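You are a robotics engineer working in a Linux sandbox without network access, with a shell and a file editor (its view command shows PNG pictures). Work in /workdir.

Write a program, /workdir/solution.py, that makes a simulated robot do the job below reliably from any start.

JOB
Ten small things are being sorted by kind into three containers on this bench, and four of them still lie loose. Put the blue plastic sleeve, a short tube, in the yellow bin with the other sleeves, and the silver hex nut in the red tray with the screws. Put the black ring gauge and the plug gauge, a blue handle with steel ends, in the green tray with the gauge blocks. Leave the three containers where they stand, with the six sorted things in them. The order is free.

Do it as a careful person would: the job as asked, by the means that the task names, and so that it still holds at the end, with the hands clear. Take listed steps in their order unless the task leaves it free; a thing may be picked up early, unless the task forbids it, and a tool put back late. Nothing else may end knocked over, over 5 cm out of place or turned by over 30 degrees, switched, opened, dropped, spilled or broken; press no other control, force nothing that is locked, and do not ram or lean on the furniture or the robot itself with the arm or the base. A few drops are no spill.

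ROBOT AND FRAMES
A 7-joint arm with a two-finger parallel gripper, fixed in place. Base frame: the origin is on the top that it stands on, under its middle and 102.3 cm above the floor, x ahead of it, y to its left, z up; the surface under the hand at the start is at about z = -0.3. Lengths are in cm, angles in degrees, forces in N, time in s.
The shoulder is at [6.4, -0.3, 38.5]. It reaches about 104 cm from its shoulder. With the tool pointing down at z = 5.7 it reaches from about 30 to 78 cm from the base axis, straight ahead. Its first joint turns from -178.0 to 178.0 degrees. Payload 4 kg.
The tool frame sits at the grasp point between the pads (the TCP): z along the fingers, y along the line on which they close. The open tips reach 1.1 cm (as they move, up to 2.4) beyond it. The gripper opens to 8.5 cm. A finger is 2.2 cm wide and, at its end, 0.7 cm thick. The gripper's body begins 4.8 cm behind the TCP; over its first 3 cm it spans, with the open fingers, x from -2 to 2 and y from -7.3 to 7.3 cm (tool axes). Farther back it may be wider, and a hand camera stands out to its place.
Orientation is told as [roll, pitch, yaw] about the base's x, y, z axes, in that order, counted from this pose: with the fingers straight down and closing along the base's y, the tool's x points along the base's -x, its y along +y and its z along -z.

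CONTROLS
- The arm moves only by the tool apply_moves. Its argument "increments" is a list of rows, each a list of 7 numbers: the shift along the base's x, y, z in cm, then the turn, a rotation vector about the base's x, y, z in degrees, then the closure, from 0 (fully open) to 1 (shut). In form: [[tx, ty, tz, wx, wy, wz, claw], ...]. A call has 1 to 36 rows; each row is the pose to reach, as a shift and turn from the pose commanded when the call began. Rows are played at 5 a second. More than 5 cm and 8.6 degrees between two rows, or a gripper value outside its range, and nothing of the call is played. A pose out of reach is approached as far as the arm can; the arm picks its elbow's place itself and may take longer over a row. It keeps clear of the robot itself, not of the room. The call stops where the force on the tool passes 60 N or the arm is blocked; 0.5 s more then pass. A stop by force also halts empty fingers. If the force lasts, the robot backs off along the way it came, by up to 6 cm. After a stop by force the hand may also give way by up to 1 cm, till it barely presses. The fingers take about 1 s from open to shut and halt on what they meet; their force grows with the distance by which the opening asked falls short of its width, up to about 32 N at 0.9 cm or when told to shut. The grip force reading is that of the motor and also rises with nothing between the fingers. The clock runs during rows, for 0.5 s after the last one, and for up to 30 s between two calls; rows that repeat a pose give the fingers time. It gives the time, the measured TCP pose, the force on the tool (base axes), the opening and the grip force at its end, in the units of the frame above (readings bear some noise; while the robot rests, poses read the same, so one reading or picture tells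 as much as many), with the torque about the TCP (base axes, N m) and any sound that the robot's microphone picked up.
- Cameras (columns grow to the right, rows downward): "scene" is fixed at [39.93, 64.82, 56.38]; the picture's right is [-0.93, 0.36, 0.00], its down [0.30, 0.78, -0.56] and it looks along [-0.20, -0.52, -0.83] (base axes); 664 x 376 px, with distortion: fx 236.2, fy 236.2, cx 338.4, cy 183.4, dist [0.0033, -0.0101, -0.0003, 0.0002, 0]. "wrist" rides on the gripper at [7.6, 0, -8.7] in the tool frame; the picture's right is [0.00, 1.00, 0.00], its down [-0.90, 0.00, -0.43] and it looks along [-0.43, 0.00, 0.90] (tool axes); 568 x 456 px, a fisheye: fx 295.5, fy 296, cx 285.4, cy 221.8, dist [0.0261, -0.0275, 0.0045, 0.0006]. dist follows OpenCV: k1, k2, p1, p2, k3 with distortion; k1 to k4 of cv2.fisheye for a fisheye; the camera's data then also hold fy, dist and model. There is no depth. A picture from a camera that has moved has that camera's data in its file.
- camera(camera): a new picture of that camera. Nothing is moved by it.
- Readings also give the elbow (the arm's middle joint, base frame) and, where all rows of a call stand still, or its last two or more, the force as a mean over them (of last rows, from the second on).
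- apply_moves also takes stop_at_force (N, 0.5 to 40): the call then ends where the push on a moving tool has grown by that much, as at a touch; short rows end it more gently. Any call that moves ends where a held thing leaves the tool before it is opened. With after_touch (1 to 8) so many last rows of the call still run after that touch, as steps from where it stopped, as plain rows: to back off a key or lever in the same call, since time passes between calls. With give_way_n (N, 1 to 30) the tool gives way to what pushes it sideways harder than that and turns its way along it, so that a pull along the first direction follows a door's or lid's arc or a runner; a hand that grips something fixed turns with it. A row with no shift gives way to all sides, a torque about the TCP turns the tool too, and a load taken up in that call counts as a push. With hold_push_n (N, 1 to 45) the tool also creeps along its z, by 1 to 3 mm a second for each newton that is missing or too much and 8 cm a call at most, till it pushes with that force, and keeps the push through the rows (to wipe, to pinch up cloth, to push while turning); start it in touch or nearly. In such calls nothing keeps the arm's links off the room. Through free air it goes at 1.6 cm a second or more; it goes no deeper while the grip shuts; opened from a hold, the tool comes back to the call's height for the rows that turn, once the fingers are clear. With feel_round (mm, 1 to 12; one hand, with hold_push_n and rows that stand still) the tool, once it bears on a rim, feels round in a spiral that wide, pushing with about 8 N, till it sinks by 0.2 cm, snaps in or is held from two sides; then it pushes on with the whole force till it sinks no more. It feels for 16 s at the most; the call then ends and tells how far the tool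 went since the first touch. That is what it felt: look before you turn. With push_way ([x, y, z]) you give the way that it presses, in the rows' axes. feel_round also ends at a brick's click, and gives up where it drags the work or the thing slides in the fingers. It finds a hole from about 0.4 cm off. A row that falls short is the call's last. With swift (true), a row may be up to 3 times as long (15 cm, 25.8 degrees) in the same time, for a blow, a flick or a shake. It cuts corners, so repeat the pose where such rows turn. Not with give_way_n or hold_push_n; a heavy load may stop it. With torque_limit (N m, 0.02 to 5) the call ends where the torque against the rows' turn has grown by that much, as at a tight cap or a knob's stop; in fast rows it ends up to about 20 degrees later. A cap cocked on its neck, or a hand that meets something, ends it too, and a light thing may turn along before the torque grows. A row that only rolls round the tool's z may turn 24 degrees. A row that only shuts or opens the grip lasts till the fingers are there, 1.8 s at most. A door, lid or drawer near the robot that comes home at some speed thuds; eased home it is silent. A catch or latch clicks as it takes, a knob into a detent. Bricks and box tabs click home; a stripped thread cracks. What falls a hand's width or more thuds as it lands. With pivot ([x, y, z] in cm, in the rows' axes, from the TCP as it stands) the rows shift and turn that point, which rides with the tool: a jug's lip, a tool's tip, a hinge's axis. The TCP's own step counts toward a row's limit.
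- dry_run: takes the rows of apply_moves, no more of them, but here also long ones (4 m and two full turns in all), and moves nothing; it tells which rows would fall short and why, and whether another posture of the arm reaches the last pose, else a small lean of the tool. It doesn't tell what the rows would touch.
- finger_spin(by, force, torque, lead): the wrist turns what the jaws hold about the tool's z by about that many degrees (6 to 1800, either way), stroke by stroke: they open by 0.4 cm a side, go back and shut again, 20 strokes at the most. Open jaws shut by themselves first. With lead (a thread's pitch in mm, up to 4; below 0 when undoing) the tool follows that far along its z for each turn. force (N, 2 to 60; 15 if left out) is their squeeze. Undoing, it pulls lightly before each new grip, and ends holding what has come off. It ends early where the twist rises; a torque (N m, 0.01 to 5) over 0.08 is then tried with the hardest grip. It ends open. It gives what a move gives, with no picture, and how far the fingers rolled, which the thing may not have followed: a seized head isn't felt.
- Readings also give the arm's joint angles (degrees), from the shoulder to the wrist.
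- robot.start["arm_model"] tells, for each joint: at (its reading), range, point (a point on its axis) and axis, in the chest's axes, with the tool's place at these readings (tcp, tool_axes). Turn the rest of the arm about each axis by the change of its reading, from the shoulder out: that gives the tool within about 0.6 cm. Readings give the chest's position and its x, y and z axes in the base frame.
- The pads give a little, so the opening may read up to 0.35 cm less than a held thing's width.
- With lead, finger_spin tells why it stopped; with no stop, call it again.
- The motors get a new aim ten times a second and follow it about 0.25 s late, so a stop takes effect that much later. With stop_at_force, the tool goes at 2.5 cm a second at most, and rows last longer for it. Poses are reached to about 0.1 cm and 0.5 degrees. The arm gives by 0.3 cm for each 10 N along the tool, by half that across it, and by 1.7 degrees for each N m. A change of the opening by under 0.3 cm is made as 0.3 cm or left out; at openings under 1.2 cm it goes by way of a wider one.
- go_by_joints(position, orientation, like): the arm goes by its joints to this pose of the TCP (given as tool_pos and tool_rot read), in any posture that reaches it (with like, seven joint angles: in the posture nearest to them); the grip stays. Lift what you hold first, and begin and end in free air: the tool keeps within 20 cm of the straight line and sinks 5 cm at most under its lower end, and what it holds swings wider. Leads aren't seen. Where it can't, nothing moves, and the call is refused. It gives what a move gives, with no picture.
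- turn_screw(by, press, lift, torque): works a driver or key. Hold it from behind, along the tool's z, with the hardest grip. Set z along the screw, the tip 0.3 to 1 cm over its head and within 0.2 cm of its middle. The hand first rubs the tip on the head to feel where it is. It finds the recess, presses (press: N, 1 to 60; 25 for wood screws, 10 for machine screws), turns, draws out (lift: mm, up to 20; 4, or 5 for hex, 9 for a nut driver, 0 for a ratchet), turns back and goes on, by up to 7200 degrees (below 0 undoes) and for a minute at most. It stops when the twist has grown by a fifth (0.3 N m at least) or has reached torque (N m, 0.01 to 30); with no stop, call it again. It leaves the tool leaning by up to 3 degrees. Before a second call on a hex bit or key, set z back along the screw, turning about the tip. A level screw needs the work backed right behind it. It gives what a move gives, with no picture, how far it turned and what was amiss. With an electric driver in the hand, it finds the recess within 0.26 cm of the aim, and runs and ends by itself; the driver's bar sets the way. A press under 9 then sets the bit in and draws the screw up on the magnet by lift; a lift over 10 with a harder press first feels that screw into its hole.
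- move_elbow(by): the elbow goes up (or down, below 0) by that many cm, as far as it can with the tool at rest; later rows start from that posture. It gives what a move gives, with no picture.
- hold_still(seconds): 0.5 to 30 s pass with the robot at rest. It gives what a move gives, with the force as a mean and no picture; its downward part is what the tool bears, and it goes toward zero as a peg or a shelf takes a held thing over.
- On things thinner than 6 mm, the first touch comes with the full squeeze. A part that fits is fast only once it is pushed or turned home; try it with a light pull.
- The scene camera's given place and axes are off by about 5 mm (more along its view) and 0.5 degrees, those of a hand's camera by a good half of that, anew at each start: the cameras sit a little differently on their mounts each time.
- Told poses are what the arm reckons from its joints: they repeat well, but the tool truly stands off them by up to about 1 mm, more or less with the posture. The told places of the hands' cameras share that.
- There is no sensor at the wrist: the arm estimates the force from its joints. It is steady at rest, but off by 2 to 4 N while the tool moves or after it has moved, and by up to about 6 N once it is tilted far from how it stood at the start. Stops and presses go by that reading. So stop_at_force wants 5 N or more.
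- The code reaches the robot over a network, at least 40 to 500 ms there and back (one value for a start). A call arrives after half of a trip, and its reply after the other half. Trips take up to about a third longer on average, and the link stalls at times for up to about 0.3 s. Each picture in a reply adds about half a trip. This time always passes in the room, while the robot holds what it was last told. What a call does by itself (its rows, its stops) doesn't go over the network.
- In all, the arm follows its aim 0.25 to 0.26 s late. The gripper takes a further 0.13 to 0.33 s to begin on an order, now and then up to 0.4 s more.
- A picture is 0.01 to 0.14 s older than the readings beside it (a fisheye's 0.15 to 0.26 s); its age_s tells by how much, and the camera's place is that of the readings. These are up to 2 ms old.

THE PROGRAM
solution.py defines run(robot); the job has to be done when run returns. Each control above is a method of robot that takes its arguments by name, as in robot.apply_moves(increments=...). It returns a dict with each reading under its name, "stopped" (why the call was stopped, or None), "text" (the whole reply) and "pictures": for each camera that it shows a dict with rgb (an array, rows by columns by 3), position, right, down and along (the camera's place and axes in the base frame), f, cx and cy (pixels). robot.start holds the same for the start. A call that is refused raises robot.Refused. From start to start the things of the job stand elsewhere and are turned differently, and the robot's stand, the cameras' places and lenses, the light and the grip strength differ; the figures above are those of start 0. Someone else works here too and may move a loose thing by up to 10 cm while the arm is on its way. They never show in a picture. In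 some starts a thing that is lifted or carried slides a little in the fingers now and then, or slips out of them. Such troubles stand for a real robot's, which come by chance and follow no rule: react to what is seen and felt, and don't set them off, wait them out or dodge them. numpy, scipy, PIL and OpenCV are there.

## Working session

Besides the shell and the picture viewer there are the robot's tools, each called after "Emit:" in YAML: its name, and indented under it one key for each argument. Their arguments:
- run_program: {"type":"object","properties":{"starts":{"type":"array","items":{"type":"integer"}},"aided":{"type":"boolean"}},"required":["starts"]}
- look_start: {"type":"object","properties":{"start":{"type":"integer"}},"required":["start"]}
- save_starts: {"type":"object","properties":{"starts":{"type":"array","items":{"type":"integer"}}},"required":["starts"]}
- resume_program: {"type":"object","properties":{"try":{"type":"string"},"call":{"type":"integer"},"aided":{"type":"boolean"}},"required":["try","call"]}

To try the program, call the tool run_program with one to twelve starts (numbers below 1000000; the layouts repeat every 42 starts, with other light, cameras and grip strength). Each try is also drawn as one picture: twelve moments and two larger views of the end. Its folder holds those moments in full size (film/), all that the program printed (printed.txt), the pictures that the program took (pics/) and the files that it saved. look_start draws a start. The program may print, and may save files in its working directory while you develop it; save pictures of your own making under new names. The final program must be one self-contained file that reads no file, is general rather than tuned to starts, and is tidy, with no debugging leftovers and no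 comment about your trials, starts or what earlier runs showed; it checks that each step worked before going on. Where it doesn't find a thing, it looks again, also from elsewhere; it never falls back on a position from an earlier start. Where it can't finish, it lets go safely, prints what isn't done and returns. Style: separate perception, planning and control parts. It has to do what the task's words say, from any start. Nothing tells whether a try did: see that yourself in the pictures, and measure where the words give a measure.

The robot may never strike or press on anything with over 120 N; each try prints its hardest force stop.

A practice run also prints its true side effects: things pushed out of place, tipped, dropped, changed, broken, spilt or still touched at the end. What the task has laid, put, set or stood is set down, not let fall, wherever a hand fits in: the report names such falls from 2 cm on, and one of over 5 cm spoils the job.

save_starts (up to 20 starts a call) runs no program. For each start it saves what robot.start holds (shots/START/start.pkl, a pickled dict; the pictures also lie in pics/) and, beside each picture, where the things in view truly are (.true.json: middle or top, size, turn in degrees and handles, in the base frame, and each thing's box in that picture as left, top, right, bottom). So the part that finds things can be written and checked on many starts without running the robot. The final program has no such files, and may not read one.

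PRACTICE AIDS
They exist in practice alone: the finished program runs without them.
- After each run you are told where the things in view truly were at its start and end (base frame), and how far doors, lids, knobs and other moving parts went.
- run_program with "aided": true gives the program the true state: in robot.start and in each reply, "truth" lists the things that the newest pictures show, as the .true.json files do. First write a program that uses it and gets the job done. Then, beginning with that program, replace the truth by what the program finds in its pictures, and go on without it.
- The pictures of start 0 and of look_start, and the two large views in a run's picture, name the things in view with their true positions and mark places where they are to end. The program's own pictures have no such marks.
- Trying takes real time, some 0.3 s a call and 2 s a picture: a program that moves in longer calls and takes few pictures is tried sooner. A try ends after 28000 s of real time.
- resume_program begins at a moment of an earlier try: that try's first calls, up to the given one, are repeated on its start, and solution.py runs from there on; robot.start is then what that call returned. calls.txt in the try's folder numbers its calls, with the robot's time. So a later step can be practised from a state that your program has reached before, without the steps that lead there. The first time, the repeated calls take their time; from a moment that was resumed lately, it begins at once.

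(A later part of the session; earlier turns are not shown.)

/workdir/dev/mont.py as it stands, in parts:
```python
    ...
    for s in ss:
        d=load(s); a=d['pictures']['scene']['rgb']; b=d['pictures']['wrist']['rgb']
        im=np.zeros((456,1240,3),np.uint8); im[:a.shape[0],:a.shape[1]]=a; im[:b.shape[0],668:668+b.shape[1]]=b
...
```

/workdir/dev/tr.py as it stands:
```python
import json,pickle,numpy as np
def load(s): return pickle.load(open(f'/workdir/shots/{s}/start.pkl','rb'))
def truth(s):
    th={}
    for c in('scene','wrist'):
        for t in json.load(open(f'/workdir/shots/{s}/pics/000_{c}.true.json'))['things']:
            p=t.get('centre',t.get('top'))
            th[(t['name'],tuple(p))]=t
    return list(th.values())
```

View /workdir/runs/003_start4/pics/000_scene.png

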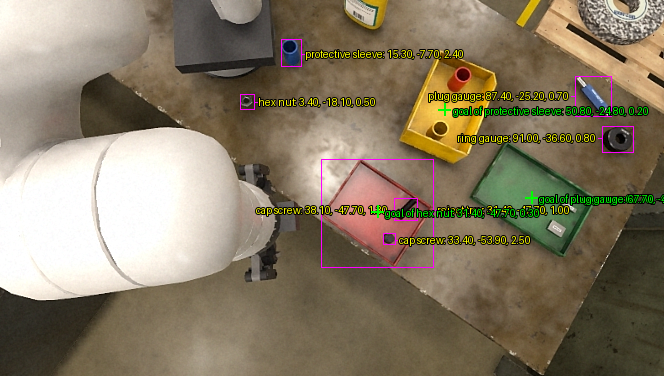

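```bash
cd /workdir; cat > dev/sc.py <<'E'
import pickle,numpy as np,cv2,sys
from tr import *
ss=[int(a) for a in sys.argv[2:]]
ims=[]
for s in ss:
    a=load(s)['pictures']['scene']['rgb'].copy(); cv2.putText(a,str(s),(10,30),0,1,(255,255,255),2); ims.append(a)
rows=[np.hstack(ims[i:i+3]) for i in range(0,len(ims),3)]
cv2.imwrite(sys.argv[1],np.vstack(rows)[...,::-1])
E
python3 dev/sc.py dev/m1.png 10 11 12 13 14 15 16 17 18 19 20 21;python3 dev/sc.py dev/m2.png 22 23 24 25 26 27 28 29 0
python3 - <<'E'
import sys; sys.path.insert(0,'/workdir/dev')
from tr import *
for s in range(30):
    d=load(s); p=d['pictures']; w=p['wrist']; c=p['scene']
    print(s,d['joint angles'],d['chest position'],d['arm_model']['point'][0],c['position'],c['f'],w['f'],w['cx'],w['cy'],np.round(w['position']-d['tool_pos'],2),w['along'])
E
```

```text
0 [55.5, 19.0, -4.3, 93.7, 1.5, 67.3, 119.9] [-0.0, -0.01, 38.49] [6.0, 0.0, -12.83] [39.93 64.82 56.38] 236.2 295.5 285.4 221.8 [-7.65  0.01  8.57] [ 4.292e-01  5.000e-04 -9.032e-01]
1 [-93.6, 23.6, 3.2, 87.7, -1.4, 68.7, -82.9] [-0.01, -0.01, 38.46] [6.0, 0.0, -12.83] [ 21.9  -49.89  72.42] 264.2 295.5 285.4 221.8 [-7.64  0.03  8.57] [ 4.313e-01 -2.000e-04 -9.022e-01]
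2 [-57.0, 26.0, 3.8, 81.5, -1.8, 72.5, -119.1] [0.01, 0.0, 38.49] [6.0, 0.0, -12.83] [ 40.02 -64.78  56.36] 283.9 295.5 285.4 221.8 [-7.68  0.04  8.53] [ 4.299e-01  3.000e-04 -9.029e-01]
3 [20.8, 25.3, 51.5, 97.6, -21.2, 67.6, -143.7] [0.02, -0.01, 38.48] [6.0, 0.0, -12.83] [ 21.91 -64.78  72.02] 275.6 295.5 285.4 221.8 [-7.65  0.06  8.59] [ 4.307e-01  5.000e-04 -9.025e-01]
4 [-76.9, 32.1, 9.1, 90.0, -5.6, 58.4, -92.3] [0.0, -0.01, 38.48] [6.0, 0.0, -12.83] [ 22.01 -49.95  72.44] 308.6 295.5 285.4 221.8 [-7.68  0.03  8.57] [ 4.295e-01  9.000e-04 -9.031e-01]
5 [-1.6, 19.8, 31.8, 113.3, -13.4, 50.4, -139.5] [0.0, -0.0, 38.49] [6.0, 0.0, -12.83] [ 22.03 -49.79  56.16] 245.5 295.5 285.4 221.8 [-7.67  0.04  8.55] [ 4.312e-01  4.000e-04 -9.022e-01]
6 [85.3, 24.0, -5.4, 90.8, 2.4, 65.4, 88.8] [0.01, 0.0, 38.47] [6.0, 0.0, -12.83] [39.92 50.01 72.26] 252.1 295.5 285.4 221.8 [-7.67  0.03  8.55] [ 4.292e-01 -6.000e-04 -9.032e-01]
7 [-52.3, 30.8, 3.9, 88.1, -2.3, 61.1, -123.3] [-0.01, -0.01, 38.48] [6.0, 0.0, -12.83] [ 5.13 64.7  72.23] 298.2 295.5 285.4 221.8 [-7.69  0.03  8.57] [ 4.313e-01  3.000e-04 -9.022e-01]
8 [-80.8, 23.3, 3.6, 93.2, -1.7, 63.5, -95.2] [0.01, 0.01, 38.48] [6.0, 0.0, -12.83] [ 39.93 -49.99  71.68] 243.2 295.5 285.4 221.8 [-7.69  0.05  8.55] [ 4.319e-01 -1.000e-04 -9.019e-01]
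9 [21.2, 35.9, 45.3, 91.7, -27.6, 64.1, -149.1] [0.0, -0.01, 38.48] [6.0, 0.0, -12.83] [21.99 49.83 72.5 ] 261.8 295.5 285.4 221.8 [-7.67  0.02  8.56] [ 0.4291  0.0016 -0.9033]
10 [71.9, 24.8, -9.4, 94.9, 4.5, 60.6, 97.3] [0.01, -0.01, 38.49] [6.0, 0.0, -12.83] [39.93 64.84 56.06] 252.4 295.5 285.4 221.8 [-7.71  0.    8.56] [ 0.431   0.0023 -0.9024]
11 [-43.1, 31.8, 4.5, 86.2, -2.7, 62.1, -131.9] [-0.0, 0.02, 38.48] [6.0, 0.0, -12.83] [  5.1  -64.79  56.21] 267.6 295.5 285.4 221.8 [-7.68  0.04  8.58] [ 4.305e-01 -5.000e-04 -9.026e-01]
12 [17.0, 40.6, 46.2, 84.4, -30.5, 68.0, -146.1] [0.01, 0.0, 38.49] [6.0, 0.0, -12.83] [ 21.99 -64.79  71.95] 275.0 295.5 285.4 221.8 [-7.69  0.03  8.55] [ 4.298e-01  8.000e-04 -9.029e-01]
13 [23.7, 34.7, 52.2, 88.0, -28.3, 71.3, -147.4] [-0.01, -0.01, 38.48] [6.0, 0.0, -12.83] [ 21.98 -64.82  72.25] 261.9 295.5 285.4 221.8 [-7.67  0.04  8.57] [ 4.319e-01 -7.000e-04 -9.020e-01]
14 [44.3, 27.2, -7.4, 83.7, 3.6, 69.4, 127.9] [-0.0, -0.01, 38.48] [6.0, 0.0, -12.83] [  5.26 -49.93  72.34] 244.2 295.5 285.4 221.8 [-7.67  0.05  8.57] [ 0.4297  0.     -0.903 ]
15 [86.8, 23.4, -7.3, 94.0, 3.3, 62.8, 85.0] [0.0, 0.01, 38.46] [6.0, 0.0, -12.83] [39.84 49.9  55.9 ] 238.1 295.5 285.4 221.8 [-7.66  0.01  8.58] [ 4.313e-01 -4.000e-04 -9.023e-01]
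16 [94.5, 23.7, -5.7, 85.3, 2.4, 71.1, 79.5] [0.01, -0.0, 38.47] [6.0, 0.0, -12.83] [39.86 50.04 72.17] 239.8 295.5 285.4 221.8 [-7.67  0.04  8.54] [ 4.298e-01  8.000e-04 -9.029e-01]
17 [-65.2, 27.4, 5.2, 93.5, -2.8, 59.2, -108.8] [0.01, 0.0, 38.49] [6.0, 0.0, -12.83] [22.2  49.75 72.22] 253.0 295.5 285.4 221.8 [-7.68  0.06  8.58] [ 0.4305 -0.0023 -0.9026]
18 [-3.7, 35.0, -39.8, 86.1, 23.5, 67.4, 139.9] [0.02, -0.01, 38.49] [6.0, 0.0, -12.83] [22.23 64.84 72.73] 286.1 295.5 285.4 221.8 [-7.7   0.01  8.56] [ 0.4305  0.     -0.9026]
19 [64.3, 21.8, -4.8, 99.0, 2.1, 59.4, 110.3] [0.0, 0.0, 38.47] [6.0, 0.0, -12.83] [ 5.19 64.92 56.12] 284.3 295.5 285.4 221.8 [-7.67  0.02  8.54] [ 0.4321 -0.002  -0.9018]
20 [2.5, 30.9, -35.3, 80.0, 17.9, 74.8, 141.3] [0.0, 0.02, 38.48] [6.0, 0.0, -12.83] [22.1  49.84 72.53] 259.7 295.5 285.4 221.8 [-7.65  0.02  8.59] [ 0.43   -0.0012 -0.9029]
21 [23.4, 31.2, 50.3, 82.6, -24.1, 77.4, -152.0] [-0.01, -0.0, 38.5] [6.0, 0.0, -12.83] [ 22.   -64.74  72.43] 234.9 295.5 285.4 221.8 [-7.69  0.02  8.58] [ 0.4311  0.0011 -0.9023]
22 [-62.3, 16.0, 4.0, 95.4, -1.2, 68.6, -113.4] [0.01, 0.02, 38.49] [6.0, 0.0, -12.83] [ 21.98 -64.87  72.66] 302.7 295.5 285.4 221.8 [-7.64  0.05  8.59] [ 4.311e-01 -3.000e-04 -9.023e-01]
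23 [-36.9, 38.7, -68.4, 91.2, 36.8, 75.7, 143.2] [0.01, 0.0, 38.47] [6.0, 0.0, -12.83] [ 5.2  49.91 71.77] 263.0 295.5 285.4 221.8 [-7.66  0.01  8.58] [ 4.323e-01 -7.000e-04 -9.017e-01]
24 [-52.7, 40.0, -84.5, 95.7, 40.3, 82.1, 143.2] [0.0, -0.0, 38.48] [6.0, 0.0, -12.83] [  5.12 -64.77  56.65] 251.2 295.5 285.4 221.8 [-7.68  0.05  8.56] [ 0.4312 -0.0012 -0.9023]
25 [-25.3, 35.9, -53.1, 81.5, 28.8, 76.7, 150.9] [0.01, -0.01, 38.5] [6.0, 0.0, -12.83] [40.24 49.87 55.93] 242.9 295.5 285.4 221.8 [-7.67  0.06  8.55] [ 4.317e-01 -9.000e-04 -9.021e-01]
26 [-8.4, 29.6, 31.0, 84.4, -15.7, 70.3, -138.6] [-0.0, -0.0, 38.48] [6.0, 0.0, -12.83] [ 22.11 -64.88  71.91] 274.5 295.5 285.4 221.8 [-7.69  0.01  8.55] [ 0.4307 -0.0012 -0.9025]
27 [-21.5, 39.9, -58.5, 84.1, 34.5, 75.1, 140.2] [-0.0, -0.0, 38.49] [6.0, 0.0, -12.83] [22.16 64.9  71.91] 304.7 295.5 285.4 221.8 [-7.68  0.    8.56] [ 0.4318  0.0011 -0.9019]
28 [-30.2, 31.1, -66.1, 92.1, 29.1, 76.1, 140.0] [0.0, 0.01, 38.5] [6.0, 0.0, -12.83] [22.27 64.89 56.3 ] 234.9 295.5 285.4 221.8 [-7.68  0.04  8.59] [ 4.314e-01  5.000e-04 -9.022e-01]
29 [19.1, 34.7, 44.0, 90.8, -25.9, 65.2, -149.1] [0.01, -0.01, 38.48] [6.0, 0.0, -12.83] [ 21.99 -64.73  55.85] 306.9 295.5 285.4 221.8 [-7.67  0.02  8.56] [ 4.303e-01  9.000e-04 -9.027e-01]
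```

View /workdir/dev/m1.png

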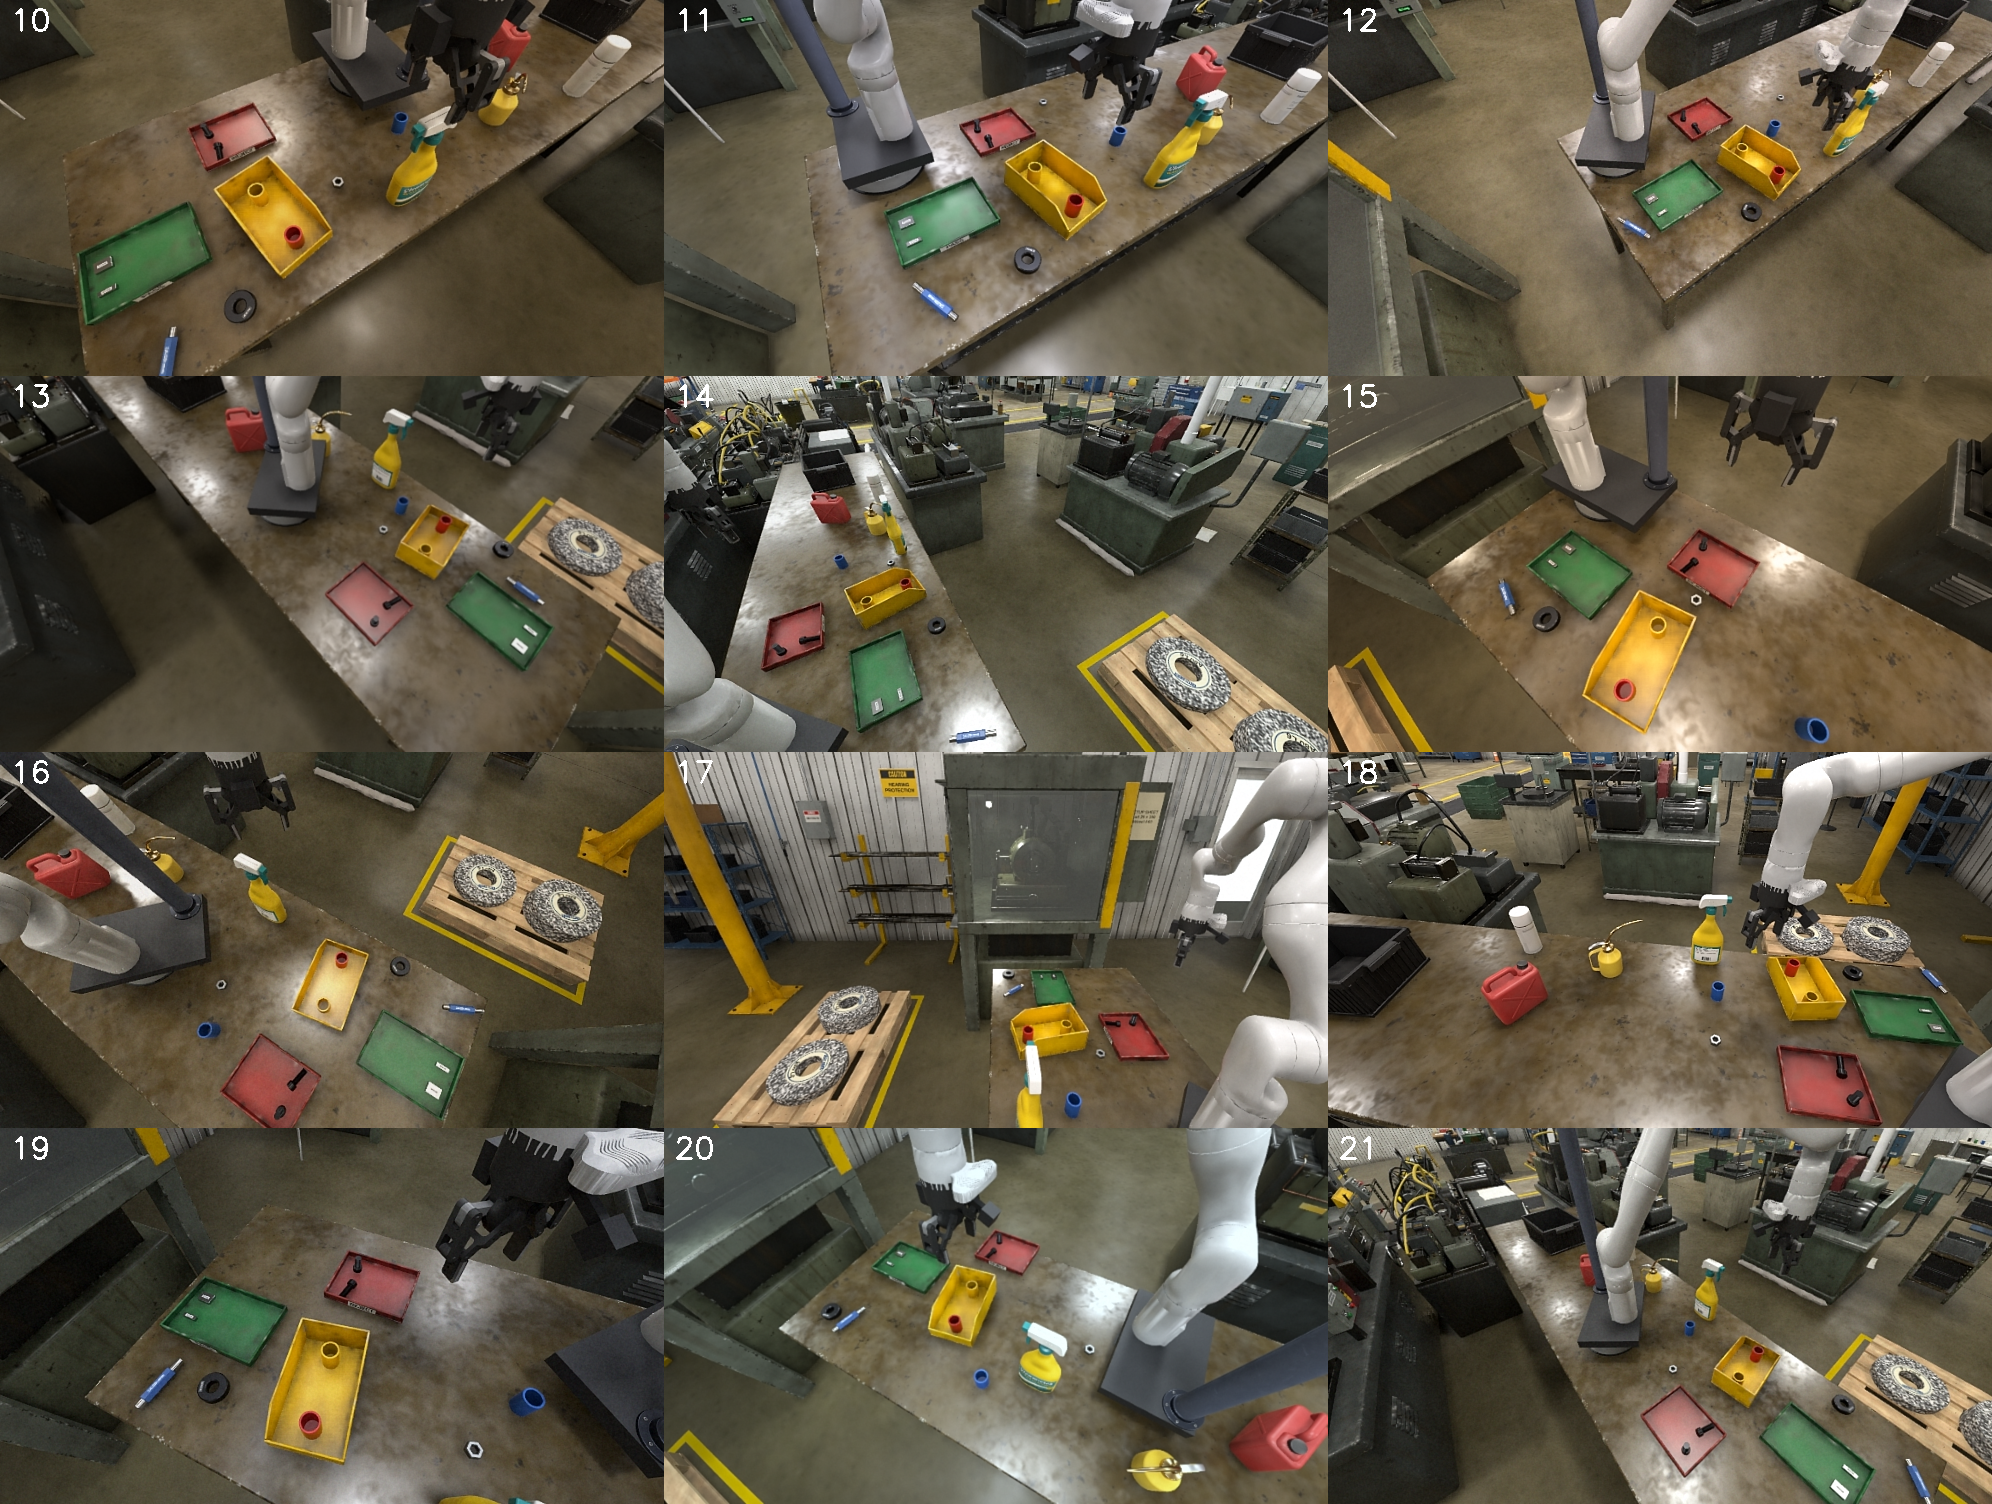

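View /workdir/dev/m2.png

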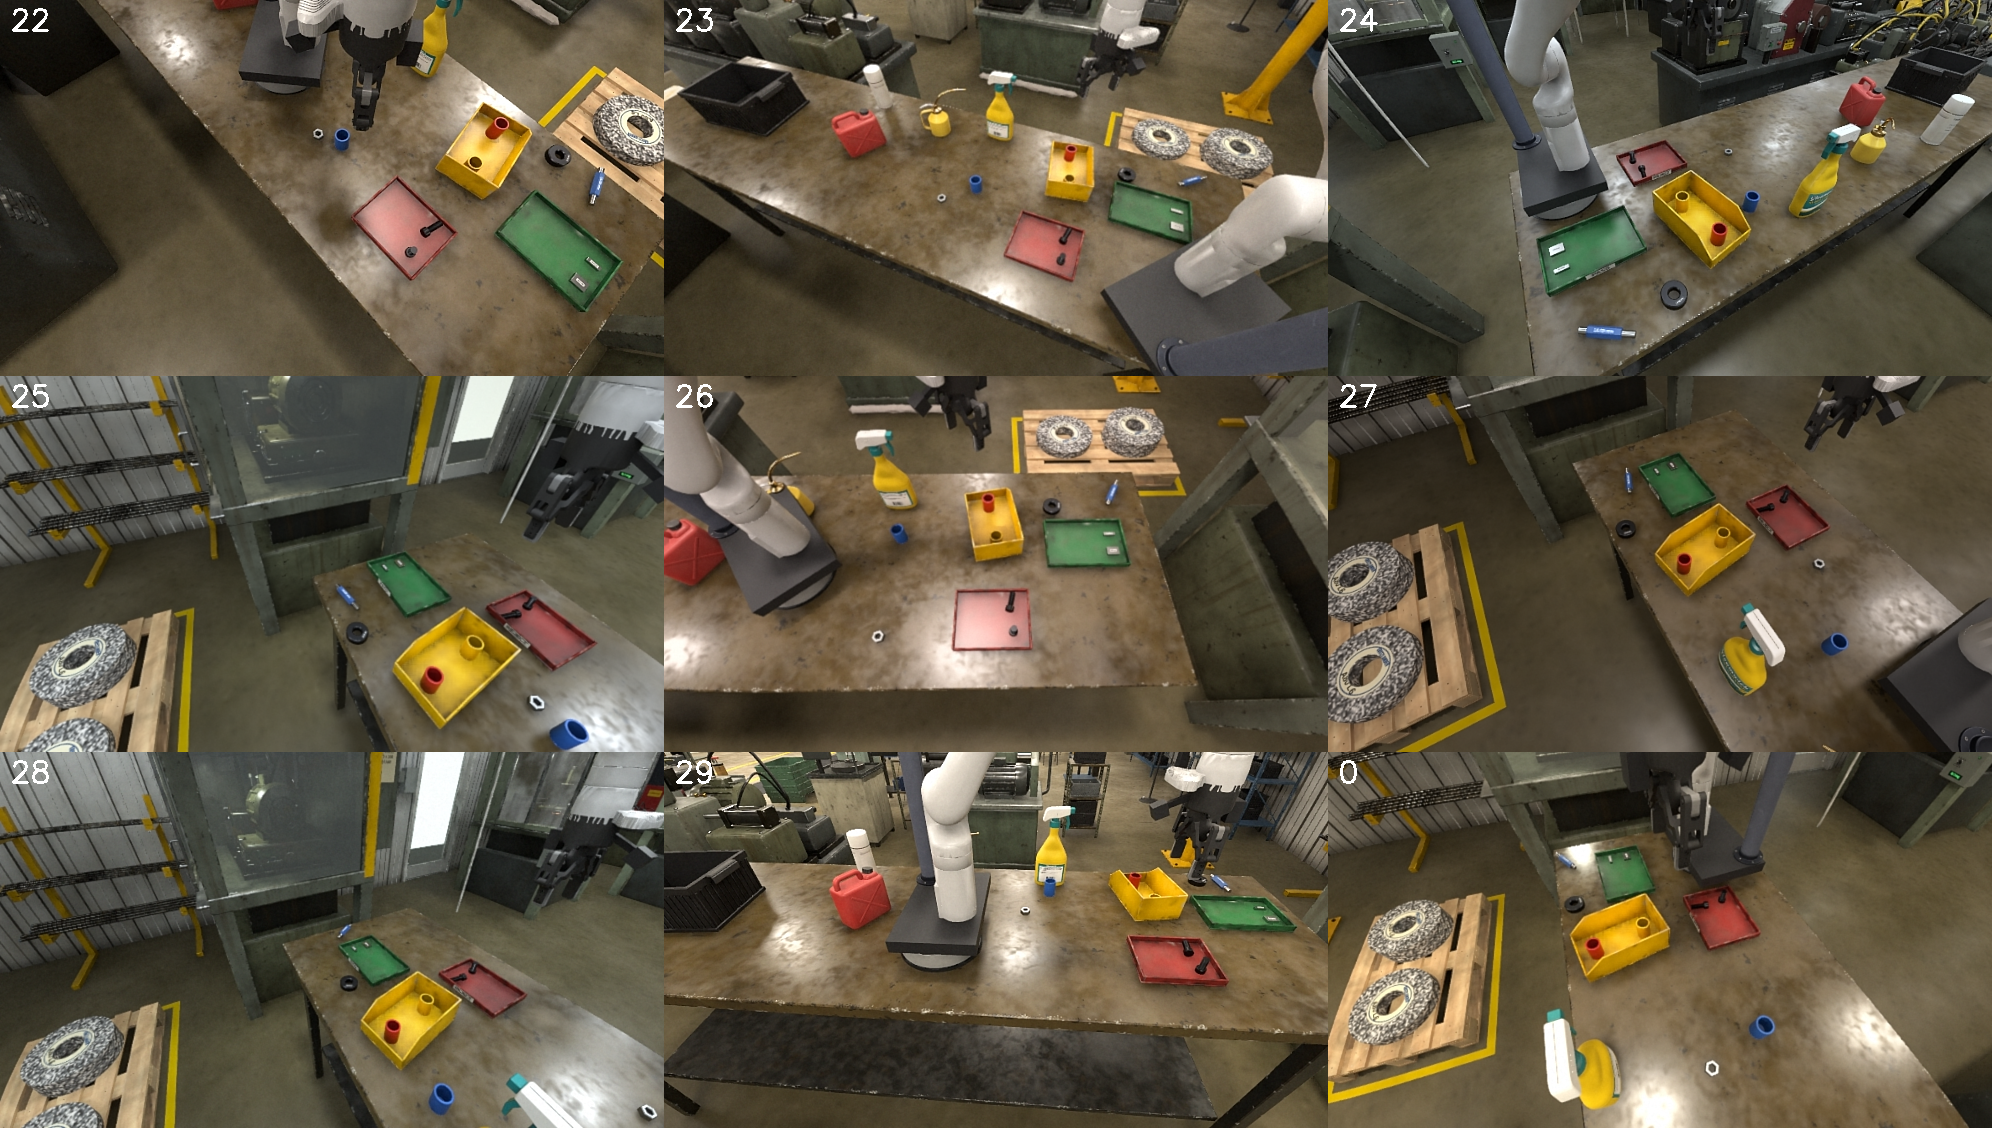

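```bash
cd /workdir; cat > dev/base.py <<'E'
import numpy as np, cv2, pickle, time, os
from scipy.spatial.transform import Rotation as Rot
R0=np.diag([-1.,1,-1])
def RR(rot): return Rot.from_euler('xyz',rot,degrees=True).as_matrix()@R0
def EU(R): return [float(v) for v in Rot.from_matrix(R@R0.T).as_euler('xyz',degrees=True)]
def rz(a): return Rot.from_euler('z',a,degrees=True).as_matrix()
def ry(a): return Rot.from_euler('y',a,degrees=True).as_matrix()
def polar(az,rho,z,tilt,spin=0):
    p=np.array([6+rho*np.cos(np.radians(az)),rho*np.sin(np.radians(az)),z])
    R=rz(az)@ry(-tilt)@np.diag([1.,-1,-1])@rz(spin)
    return p,R
def show(tag,r): print(tag,r['t'],r['tool_pos'],r['tool_rot'],r['joint angles'],'F',r['ft_force'],'w',r['width'],r['stopped'])
class A:
    def __init__(s,robot): s.robot=robot; s.r=robot.start; s.claw=0
    def pose(s): return np.array(s.r['tool_pos']),RR(s.r['tool_rot'])
    def rows(s,p,R,step=4.):
        p0,Ra=s.pose(); w=Rot.from_matrix(R@Ra.T).as_rotvec(degrees=True); d=p-p0
        n=int(max(1,np.ceil(np.linalg.norm(d)/step),np.ceil(np.linalg.norm(w)/8)))
        return [[*map(float,d*k/n),*map(float,w*k/n),s.claw] for k in range(1,n+1)]
    def lin(s,p,R,step=4.,**k):
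        s.r=s.robot.apply_moves(increments=s.rows(p,R,step),**k); show('lin %s'%np.round(p,2),s.r); return s.r
    def joints(s,p,R,like):
        try:
            s.r=s.robot.go_by_joints(position=[float(v) for v in p],orientation=EU(R),like=like); show('gbj',s.r)
        except s.robot.Refused as e: print('refused',e)
E
cat dev/base.py > solution.py; cat >> solution.py <<'E'
def run(robot):
    print(os.getcwd(),os.listdir('.'),os.path.exists('/workdir/dev'),os.cpu_count())
    a=A(robot)
    a.joints(*polar(-20,45,36,25),[-20,10,0,90,0,60,0])
    print(a.r['text'],list(a.r['pictures']))
    r=robot.camera(camera='wrist'); print(r['text'],list(r.keys()))
    a.lin(*polar(-50,50,40,0)); print(a.r['text'],list(a.r['pictures']))
    p=np.array([22.,-36,32])
    for yaw in (-90,0):
        a.lin(p,rz(yaw)@np.diag([1.,-1,-1])); robot.camera(camera='scene')
    a.lin(p,rz(-90)@np.diag([1.,-1,-1]))
    for c in (.2,.4,.6,.8,1):
        a.claw=c; a.lin(p,rz(-90)@np.diag([1.,-1,-1])); robot.camera(camera='scene');robot.camera(camera='wrist')
    a.claw=0
    for az,rho,z,t in [(-60,40,25,0),(-30,35,25,0),(0,35,30,0),(-20,50,45,60),(-60,55,55,110),(-20,50,45,60),(-10,70,20,40),(-10,85,10,50),(-10,92,6,55),(-10,95,4,60),(-10,96.5,3,65),(-10,97.5,3,69),(-10,98,3,70),(-10,99,3,70),(-10,90,10,60),(-10,60,20,20),(-20,30,15,0),(-20,18,5,-20),(-20,12,4,-28)]:
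        r=robot.dry_run(increments=a.rows(*polar(az,rho,z,t))); print('DRY',r['text'],[k for k in r])
        a.lin(*polar(az,rho,z,t))
        if z>=25: robot.camera(camera='wrist')
        if rho>97: print(a.r['text'])
    robot.camera(camera='wrist');robot.camera(camera='scene')
E
```

```text
(no output)
```

Emit:
run_program:
  starts: [29]
  aided: true

```text
start 29: the program ran to its end; ended at 72 s after 69 calls; force stops 0; side effects: none; picture: runs/004_start29/film.png
truly, at the start (base frame, cm): protective sleeve middle [31.7, 27.9, 1.7], turned 0.0 degrees; yellow parts bin top [62.2, 25.8, -0.5], turned -171.0 degrees; hex nut middle [23.5, 16.0, -0.2], turned -115.0 degrees; reject tray top [61.9, -4.2, -0.4], turned 179.0 degrees; ring gauge middle [85.8, 38.7, 0.1], turned 38.0 degrees; pass tray top [90.1, 18.5, -0.4], turned 179.0 degrees; plug gauge middle [93.2, 37.3, 0.0], turned -85.0 degrees; reject tray middle [61.9, -4.2, 0.3], turned 179.0 degrees; cap screw middle [67.3, -7.8, 1.8], turned 179.0 degrees; cap screw middle [67.0, 0.1, 0.6], turned 179.0 degrees; protective sleeve middle [63.3, 18.8, 2.1], turned 179.0 degrees; parts bin middle [62.2, 25.8, 3.3], turned -171.0 degrees
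truly, at the end (base frame, cm): hex nut middle [23.5, 16.0, -0.2], turned -115.0 degrees; reject tray top [61.9, -4.2, -0.4], turned 179.0 degrees; ring gauge middle [85.8, 38.7, 0.1], turned 38.0 degrees; pass tray top [90.1, 18.5, -0.4], turned 179.0 degrees; plug gauge middle [93.2, 37.3, 0.0], turned -85.0 degrees; oil can middle [-1.1, 31.4, 8.4], turned -151.0 degrees; spray bottle middle [32.3, 36.0, 12.6], turned 179.0 degrees; reject tray middle [61.9, -4.2, 0.3], turned 179.0 degrees
truly, parts that move: spray bottle trigger turns from 0 (shut) to 20 (open) degrees: -0 at the start, -0 to -0 on the way, -0 at the end
: [102.58, -17.04, 3.04]
tool_rot: [-0.7, 70.0, 169.5]
ft_force: [-2.6, -0.1, 1.1]
torque: [-0.1, 0.04, -0.06]
width: 8.48
finger_force: 0.1
joint angles: [-12.6, 109.5, -65.9, 7.2, 7.1, -4.7, 59.5]
elbow: [44.71, -9.59, 25.0]
joints allow a turn about the tool's z of: [330.0, -360.0]
chest position: [0.01, -0.01, 38.48]
chest axes: [[1.0, 0.0, 0.0], [0.0, 1.0, 0.0], [0.0, 0.0, 1.0]]
DRY would fall short: row 1 (row 1: joint 4 at its end (1 is at the shoulder); short by 0.7 cm and 0.0 degrees; no clear posture reaches the last pose from here) ['stopped', 'text', 'would fall short', 'truth', 'pictures']
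lin [103.5  -17.19   3.  ] 58.4 [102.76, -17.1, 3.13] [0.9, 70.1, 170.8] [-10.7, 110.1, -66.2, 3.0, 8.3, -2.7, 58.4] F [-2.5, 0.5, -1.3] w 8.48 None
t: 58.4
tool_pos: [102.76, -17.1, 3.13]
tool_rot: [0.9, 70.1, 170.8]
ft_force: [-2.5, 0.5, -1.3]
torque: [-0.08, -0.07, 0.0]
width: 8.48
finger_force: 0.1
joint angles: [-10.7, 110.1, -66.2, 3.0, 8.3, -2.7, 58.4]
elbow: [44.8, -8.22, 24.49]
out of reach, approached as far as the arm can: row 1 (row 1: joint 4 at its end (1 is at the shoulder); short by 0.7 cm and 0.0 degrees)
joints allow a turn about the tool's z of: [320.0, -360.0]
chest position: [0.01, -0.01, 38.48]
chest axes: [[1.0, 0.0, 0.0], [0.0, 1.0, 0.0], [0.0, 0.0, 1.0]]
DRY every row is in reach ['stopped', 'text', 'every row is in reach', 'truth', 'pictures']
lin [ 94.63 -15.63  10.  ] 61.4 [94.61, -15.7, 9.99] [-0.1, 60.1, 169.9] [-25.7, 84.3, -40.9, 57.1, -31.1, -22.9, 69.4] F [-1.7, -0.7, -0.4] w 8.48 None
DRY every row is in reach ['stopped', 'text', 'every row is in reach', 'truth', 'pictures']
lin [ 65.09 -10.42  20.  ] 65.1 [65.08, -10.34, 19.8] [0.1, 19.9, 169.7] [13.8, 44.3, 38.9, 95.6, -49.3, 35.6, 39.4] F [-0.3, 1.3, 0.7] w 8.48 None
DRY every row is in reach ['stopped', 'text', 'every row is in reach', 'truth', 'pictures']
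lin [ 34.19 -10.26  15.  ] 68.3 [34.19, -10.26, 15.17] [0.0, 0.1, 160.1] [10.5, 32.2, 41.6, 134.1, -47.1, 28.9, 49.8] F [-0.1, -0.5, 0.9] w 8.48 None
DRY every row is in reach ['stopped', 'text', 'every row is in reach', 'truth', 'pictures']
lin [22.91 -6.16  5.  ] 70.0 [22.9, -6.11, 4.97] [-0.3, -20.1, 160.0] [-0.2, 53.5, 27.2, 137.3, -58.3, 25.4, 60.8] F [0.8, 0.6, 2.5] w 8.48 None
DRY every row is in reach ['stopped', 'text', 'every row is in reach', 'truth', 'pictures']
lin [17.28 -4.1   4.  ] 71.1 [17.28, -4.16, 3.99] [0.0, -27.9, 160.0] [-2.1, 59.3, 23.9, 139.9, -58.9, 23.9, 62.0] F [-1.0, 0.1, 0.8] w 8.48 None
```

```bash
cd /workdir/runs/004_start29; head -c 7500 printed.txt | cut -c1-330; ls . pics | head -120 | tr '\n' ' '
```

```text
/workdir/runs/004_start29 ['.link', 'solution.py', 'printed.txt', 'pics'] True 2
gbj 8.3 [48.27, -15.41, 35.97] [-0.1, 24.9, 160.1] [-17.0, 6.8, 3.9, 114.3, -1.7, 34.1, 2.0] F [-0.7, 0.8, 0.0] w 8.52 None
t: 8.3
tool_pos: [48.27, -15.41, 35.97]
tool_rot: [-0.1, 24.9, 160.1]
ft_force: [-0.7, 0.8, 0.0]
torque: [-0.06, 0.03, 0.0]
width: 8.52
finger_force: 0.1
joint angles: [-17.0, 6.8, 3.9, 114.3, -1.7, 34.1, 2.0]
elbow: [10.58, -1.99, 80.3]
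chest position: [0.01, -0.01, 38.48]
chest axes: [[1.0, 0.0, 0.0], [0.0, 1.0, 0.0], [0.0, 0.0, 1.0]] []
taken ['stopped', 'text', 'taken', 'truth', 'pictures']
lin [ 38.14 -38.3   40.  ] 11.3 [38.17, -38.2, 40.0] [0.1, 0.1, 130.0] [-41.0, 26.7, 14.8, 73.2, -6.6, 80.8, 5.4] F [-0.7, 0.6, 0.6] w 8.52 None
t: 11.3
tool_pos: [38.17, -38.2, 40.0]
tool_rot: [0.1, 0.1, 130.0]
ft_force: [-0.7, 0.6, 0.6]
torque: [-0.1, -0.05, 0.03]
width: 8.52
finger_force: 0.2
joint angles: [-41.0, 26.7, 14.8, 73.2, -6.6, 80.8, 5.4]
elbow: [19.99, -12.88, 75.99]
joints allow a turn about the tool's z of: [220.0, -220.0]
chest position: [0.01, -0.01, 38.48]
chest axes: [[1.0, 0.0, 0.0], [0.0, 1.0, 0.0], [0.0, 0.0, 1.0]] []
lin [ 22. -36.  32.] 13.5 [22.01, -36.05, 32.09] [0.1, -0.1, 89.9] [-46.2, 17.6, 26.1, 103.7, -8.7, 60.8, -14.7] F [0.9, 0.6, -0.3] w 8.52 None
lin [ 22. -36.  32.] 17.5 [22.01, -36.08, 31.98] [0.0, 0.2, 179.9] [-59.6, 16.8, 8.8, 103.5, -3.2, 59.9, 69.4] F [-0.3, -0.1, 1.5] w 8.52 None
lin [ 22. -36.  32.] 20.7 [21.93, -35.95, 31.92] [-0.2, 0.1, 90.1] [-45.7, 17.4, 26.8, 104.4, -9.2, 60.2, -13.9] F [0.0, 1.5, 1.1] w 8.52 None
lin [ 22. -36.  32.] 22.1 [22.03, -35.97, 32.01] [0.1, -0.2, 90.1] [-45.5, 17.7, 26.8, 103.9, -9.0, 60.8, -14.2] F [-1.5, 0.2, 1.7] w 6.84 None
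lin [ 22. -36.  32.] 23.8 [21.99, -36.02, 32.01] [0.1, -0.2, 90.1] [-45.6, 17.7, 26.8, 103.8, -9.0, 60.8, -14.1] F [-1.4, 1.0, 1.2] w 5.12 None
lin [ 22. -36.  32.] 25.6 [21.99, -36.02, 32.02] [0.0, 0.4, 89.6] [-45.3, 17.3, 27.0, 104.3, -8.8, 60.1, -14.8] F [-0.4, 0.7, 1.3] w 3.44 None
lin [ 22. -36.  32.] 27.4 [22.03, -36.01, 32.01] [0.1, -0.2, 90.1] [-45.6, 17.7, 26.8, 103.8, -9.0, 60.8, -14.1] F [0.1, -0.1, 1.2] w 1.72 None
lin [ 22. -36.  32.] 29.1 [22.03, -36.0, 32.02] [0.1, -0.2, 90.1] [-45.6, 17.7, 26.8, 103.8, -9.0, 60.8, -14.1] F [0.1, -0.2, 1.4] w 0.0 None
DRY every row is in reach ['stopped', 'text', 'every row is in reach', 'truth', 'pictures']
lin [ 26.   -34.64  25.  ] 31.1 [25.98, -34.6, 24.88] [-0.2, -0.1, 120.0] [-47.3, 23.8, 17.6, 109.4, -9.7, 48.3, 9.9] F [-1.4, 0.6, 1.4] w 7.56 None
DRY every row is in reach ['stopped', 'text', 'every row is in reach', 'truth', 'pictures']
lin [ 36.31 -17.5   25.  ] 33.2 [36.28, -17.51, 25.13] [0.2, 0.2, 150.1] [-24.4, 17.7, 7.1, 118.0, -2.9, 44.2, 3.3] F [0.4, -0.6, 1.8] w 8.48 None
DRY every row is in reach ['stopped', 'text', 'every row is in reach', 'truth', 'pictures']
lin [41.  0. 30.] 35.4 [41.01, -0.0, 30.0] [-0.3, 0.3, 179.9] [-4.9, 13.2, -5.3, 113.0, 1.1, 53.6, -1.0] F [-1.0, 0.6, 0.4] w 8.48 None
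DRY every row is in reach ['stopped', 'text', 'every row is in reach', 'truth', 'pictures']
lin [ 52.98 -17.1   45.  ] 38.0 [53.02, -17.12, 44.98] [-0.5, 59.8, 159.7] [-17.1, -1.4, 3.6, 130.9, 4.8, -9.4, -4.5] F [-2.1, 0.4, 0.1] w 8.48 None
DRY would fall short: row 6, 7, 8, 9 (row 6: joint 4 at its end (1 is at the shoulder); short by 3.6 cm and 6.0 degrees; another posture of the arm reaches the last pose) ['stopped', 'text', 'would fall short', 'truth', 'pictures']
lin [ 33.5  -47.63  55.  ] 41.6 [43.2, -32.6, 50.13] [39.5, 83.2, 179.0] [-107.7, 26.5, -84.6, 144.8, -20.0, -61.9, 40.1] F [-3.7, -0.1, -2.1] w 8.48 None
DRY every row is in reach ['stopped', 'text', 'every row is in reach', 'truth', 'pictures']
lin [ 52.98 -17.1   45.  ] 43.6 [53.09, -16.93, 45.03] [0.7, 60.2, 160.9] [-103.7, 8.7, -89.3, 129.6, -40.8, -14.0, 45.2] F [-1.9, 2.4, 0.3] w 8.48 None
DRY every row is in reach ['stopped', 'text', 'every row is in reach', 'truth', 'pictures']
lin [ 74.94 -12.16  20.  ] 46.8 [74.9, -12.26, 19.94] [0.1, 40.0, 169.7] [-33.0, 53.1, -39.2, 93.9, -79.7, -25.3, 97.0] F [-2.4, -0.3, 0.4] w 8.48 None
DRY every row is in reach ['stopped', 'text', 'every row is in reach', 'truth', 'pictures']
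lin [ 89.71 -14.76  10.  ] 49.3 [89.7, -14.85, 10.0] [-0.2, 49.9, 170.0] [-26.2, 76.5, -36.8, 65.1, -58.2, -20.9, 88.4] F [-2.5, 0.3, 0.3] w 8.48 None
DRY every row is in reach ['stopped', 'text', 'every row is in reach', 'truth', 'pictures']
lin [ 96.6  -15.98   6.  ] 51.5 [96.59, -15.91, 5.95] [0.0, 54.9, 170.0] [-20.1, 87.8, -33.5, 43.2, -62.4, -13.9, 94.2] F [-2.6, 0.3, -0.8] w 8.48 None
DRY every row is in reach ['stopped', 'text', 'every row is in reach', 'truth', 'pictures']
lin [ 99.56 -16.5    4.  ] 53.3 [99.63, -16.4, 3.93] [0.2, 60.3, 170.2] [-17.9, 96.1, -37.0, 30.6, -49.5, -11.2, 86.8] F [-2.2, 1.5, -0.7] w 8.48 None
DRY every row is in reach ['stopped', 'text', 'every row is in reach', 'truth', 'pictures']
lin [101.03 -16.76   3.  ] 54.6 [100.97, -16.69, 3.09] [-0.4, 64.6, 169.5] [-17.1, 102.0, -46.0, 22.9, -31.0, -10.2, 78.1] F [-3.3, 0.7, 0.2] w 8.48 None
DRY every row is in reach ['stopped', 'text', 'every row is in reach', 'truth', 'pictures']
lin [102.02 -16.93   3.  ] 56.0 [102.03, -17.05, 2.99] [0.2, 69.1, 170.4] [-15.4, 107.6, -60.8, 14.5, -3.0, -8.2, 65.7] F [-1.9, 0.9, 0.5] w 8.48 None
t: 56.0
tool_pos: [102.03, -17.05, 2.99]
tool_rot: [0.2, 69.1, 170.4]
ft_force: [-1.9, 0.9, 0.5]
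torque: [-0.12, 0.07, -0.09]
width: 8.48
finger_force: 0.1
joint angles: [-15.4, 107.6, -60.8, 14.5, -3.0, -8.2, 65.7]
elbow: [44.61, -11.59, 26.3]
joints allow a turn about the tool's z of: [340.0, -360.0]
chest position: [0.01, -0.01, 38.48]
chest axes: [[1.0, 0.0, 0.0], [0.0, 1.0, 0.0], [0.0, 0.0, 1.0]]
DRY every row is in reach ['stopped', 'text', 'every row is in reach', 'truth', 'pictures']
lin [102.51 -17.02   3.  ] 57.2 [102.58, -17.04, 3.04] [-0.7, 70.0, 169.5] [-12.6, 109.5, -65.9, 7.2, 7.1, -4.7, 59.5] F [-2.6, -0.1, 1.1] w 8.48 None
t: 57.2
tool_pos: [102.58, -17.04, 3.04]
tool_rot: [-0.7, 70.0, 169.5]
ft_force: [-2.6, -0.1, 1.1]
torque: [-0.1, 0.04, -0.06]
width: 8.48
finger_force: 0.1
joint angles: [-12.6, 109.5, -65.9, 7.2, 7.1, -4.7, 59.5]
elbow: [44.71, -9.59, 25.0]
joints allow a turn about the tool's z of: [330.0, -360.0]
chest position: [0.01, -0.01, 38.48]
chest axes: [[1.0, 0.0, 0.0], [0.0, 1.0, 0.0], [0.0, 0.0, 1.0]]
DRY would fall short: row 1 (row 1: joint 4 at its end (1 is at the shoulder); short by 0.7 cm and 0.0 degrees; no clear posture reaches the last pose from here) ['stopped', 'text', 'would fall short', 'truth', 'pictures']
lin [103.5  -17.19   3.  ] 58.4 [102.76, -17.1, 3.13] [0.9, 70.1, 170.8] [-10.7, 110.1, -66.2, 3.0, 8.3, -2.7, 58.4] F [-2.5, 0.5, -1.3] w 8.48 None
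t: 58.4
tool_pos: [102.76, -17.1, 3.13]
tool_rot: [0.9, 70.1, 170.8]
ft_force: [-2.5, 0.5, -1.3]
torque: [-0.08, -0.07, 0.0]
width: 8.48
finger_force: 0.1
joint angles: [-10.7, 110.1, -66.2, 3.0, 8.3, -2.7, 58.4]
elbow: [44.8, -8.22, 24.49]
out of reach, approached as far as the arm can: row 1 (row 1: joint 4 at its end (1 is at the shoulder); short by 0.7 cm and 0.0 degrees)
joints allow a turn about the tool's z of: [320.0, -360.0]
chest position: [0.01, -0.01, 38.48]
chest axes: [[1.0, 0.0, 0.0], [0.0, 1.0, 0.0], [0.0, 0.0, 1.0]]
DRY every row is in reach ['stopped', 'text', 'every row is in reach', 'truth', 'pictures']
lin [ 94.63 -15.63  10.  ] 61.4 [94.61, -15.7, 9.99] [-0.1, 60.1, 169.9] [-25.7, 84.3, -40.9, 57.1, -31.1
.: calls.txt film film.png pics printed.txt solution.py  pics: 000_scene.json 000_scene.png 000_wrist.json 000_wrist.png 003_wrist.json 003_wrist.png 007_scene.json 007_scene.png 009_scene.json 009_scene.png 012_scene.json 012_scene.png 013_wrist.json 013_wrist.png 015_scene.json 015_scene.png 016_wrist.json 016_wrist.png 018_scene.json 018_scene.png 019_wrist.json 019_wrist.png 021_scene.json 021_scene.png 022_wrist.json 022_wrist.png 024_scene.json 024_scene.png 025_wrist.json 025_wrist.png 028_wrist.json 028_wrist.png 031_wrist.json 031_wrist.png 035_wrist.json 035_wrist.png 038_wrist.json 038_wrist.png 042_wrist.json 042_wrist.png 045_wrist.json 045_wrist.png 077_wrist.json 077_wrist.png 078_scene.json 078_scene.png 
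```

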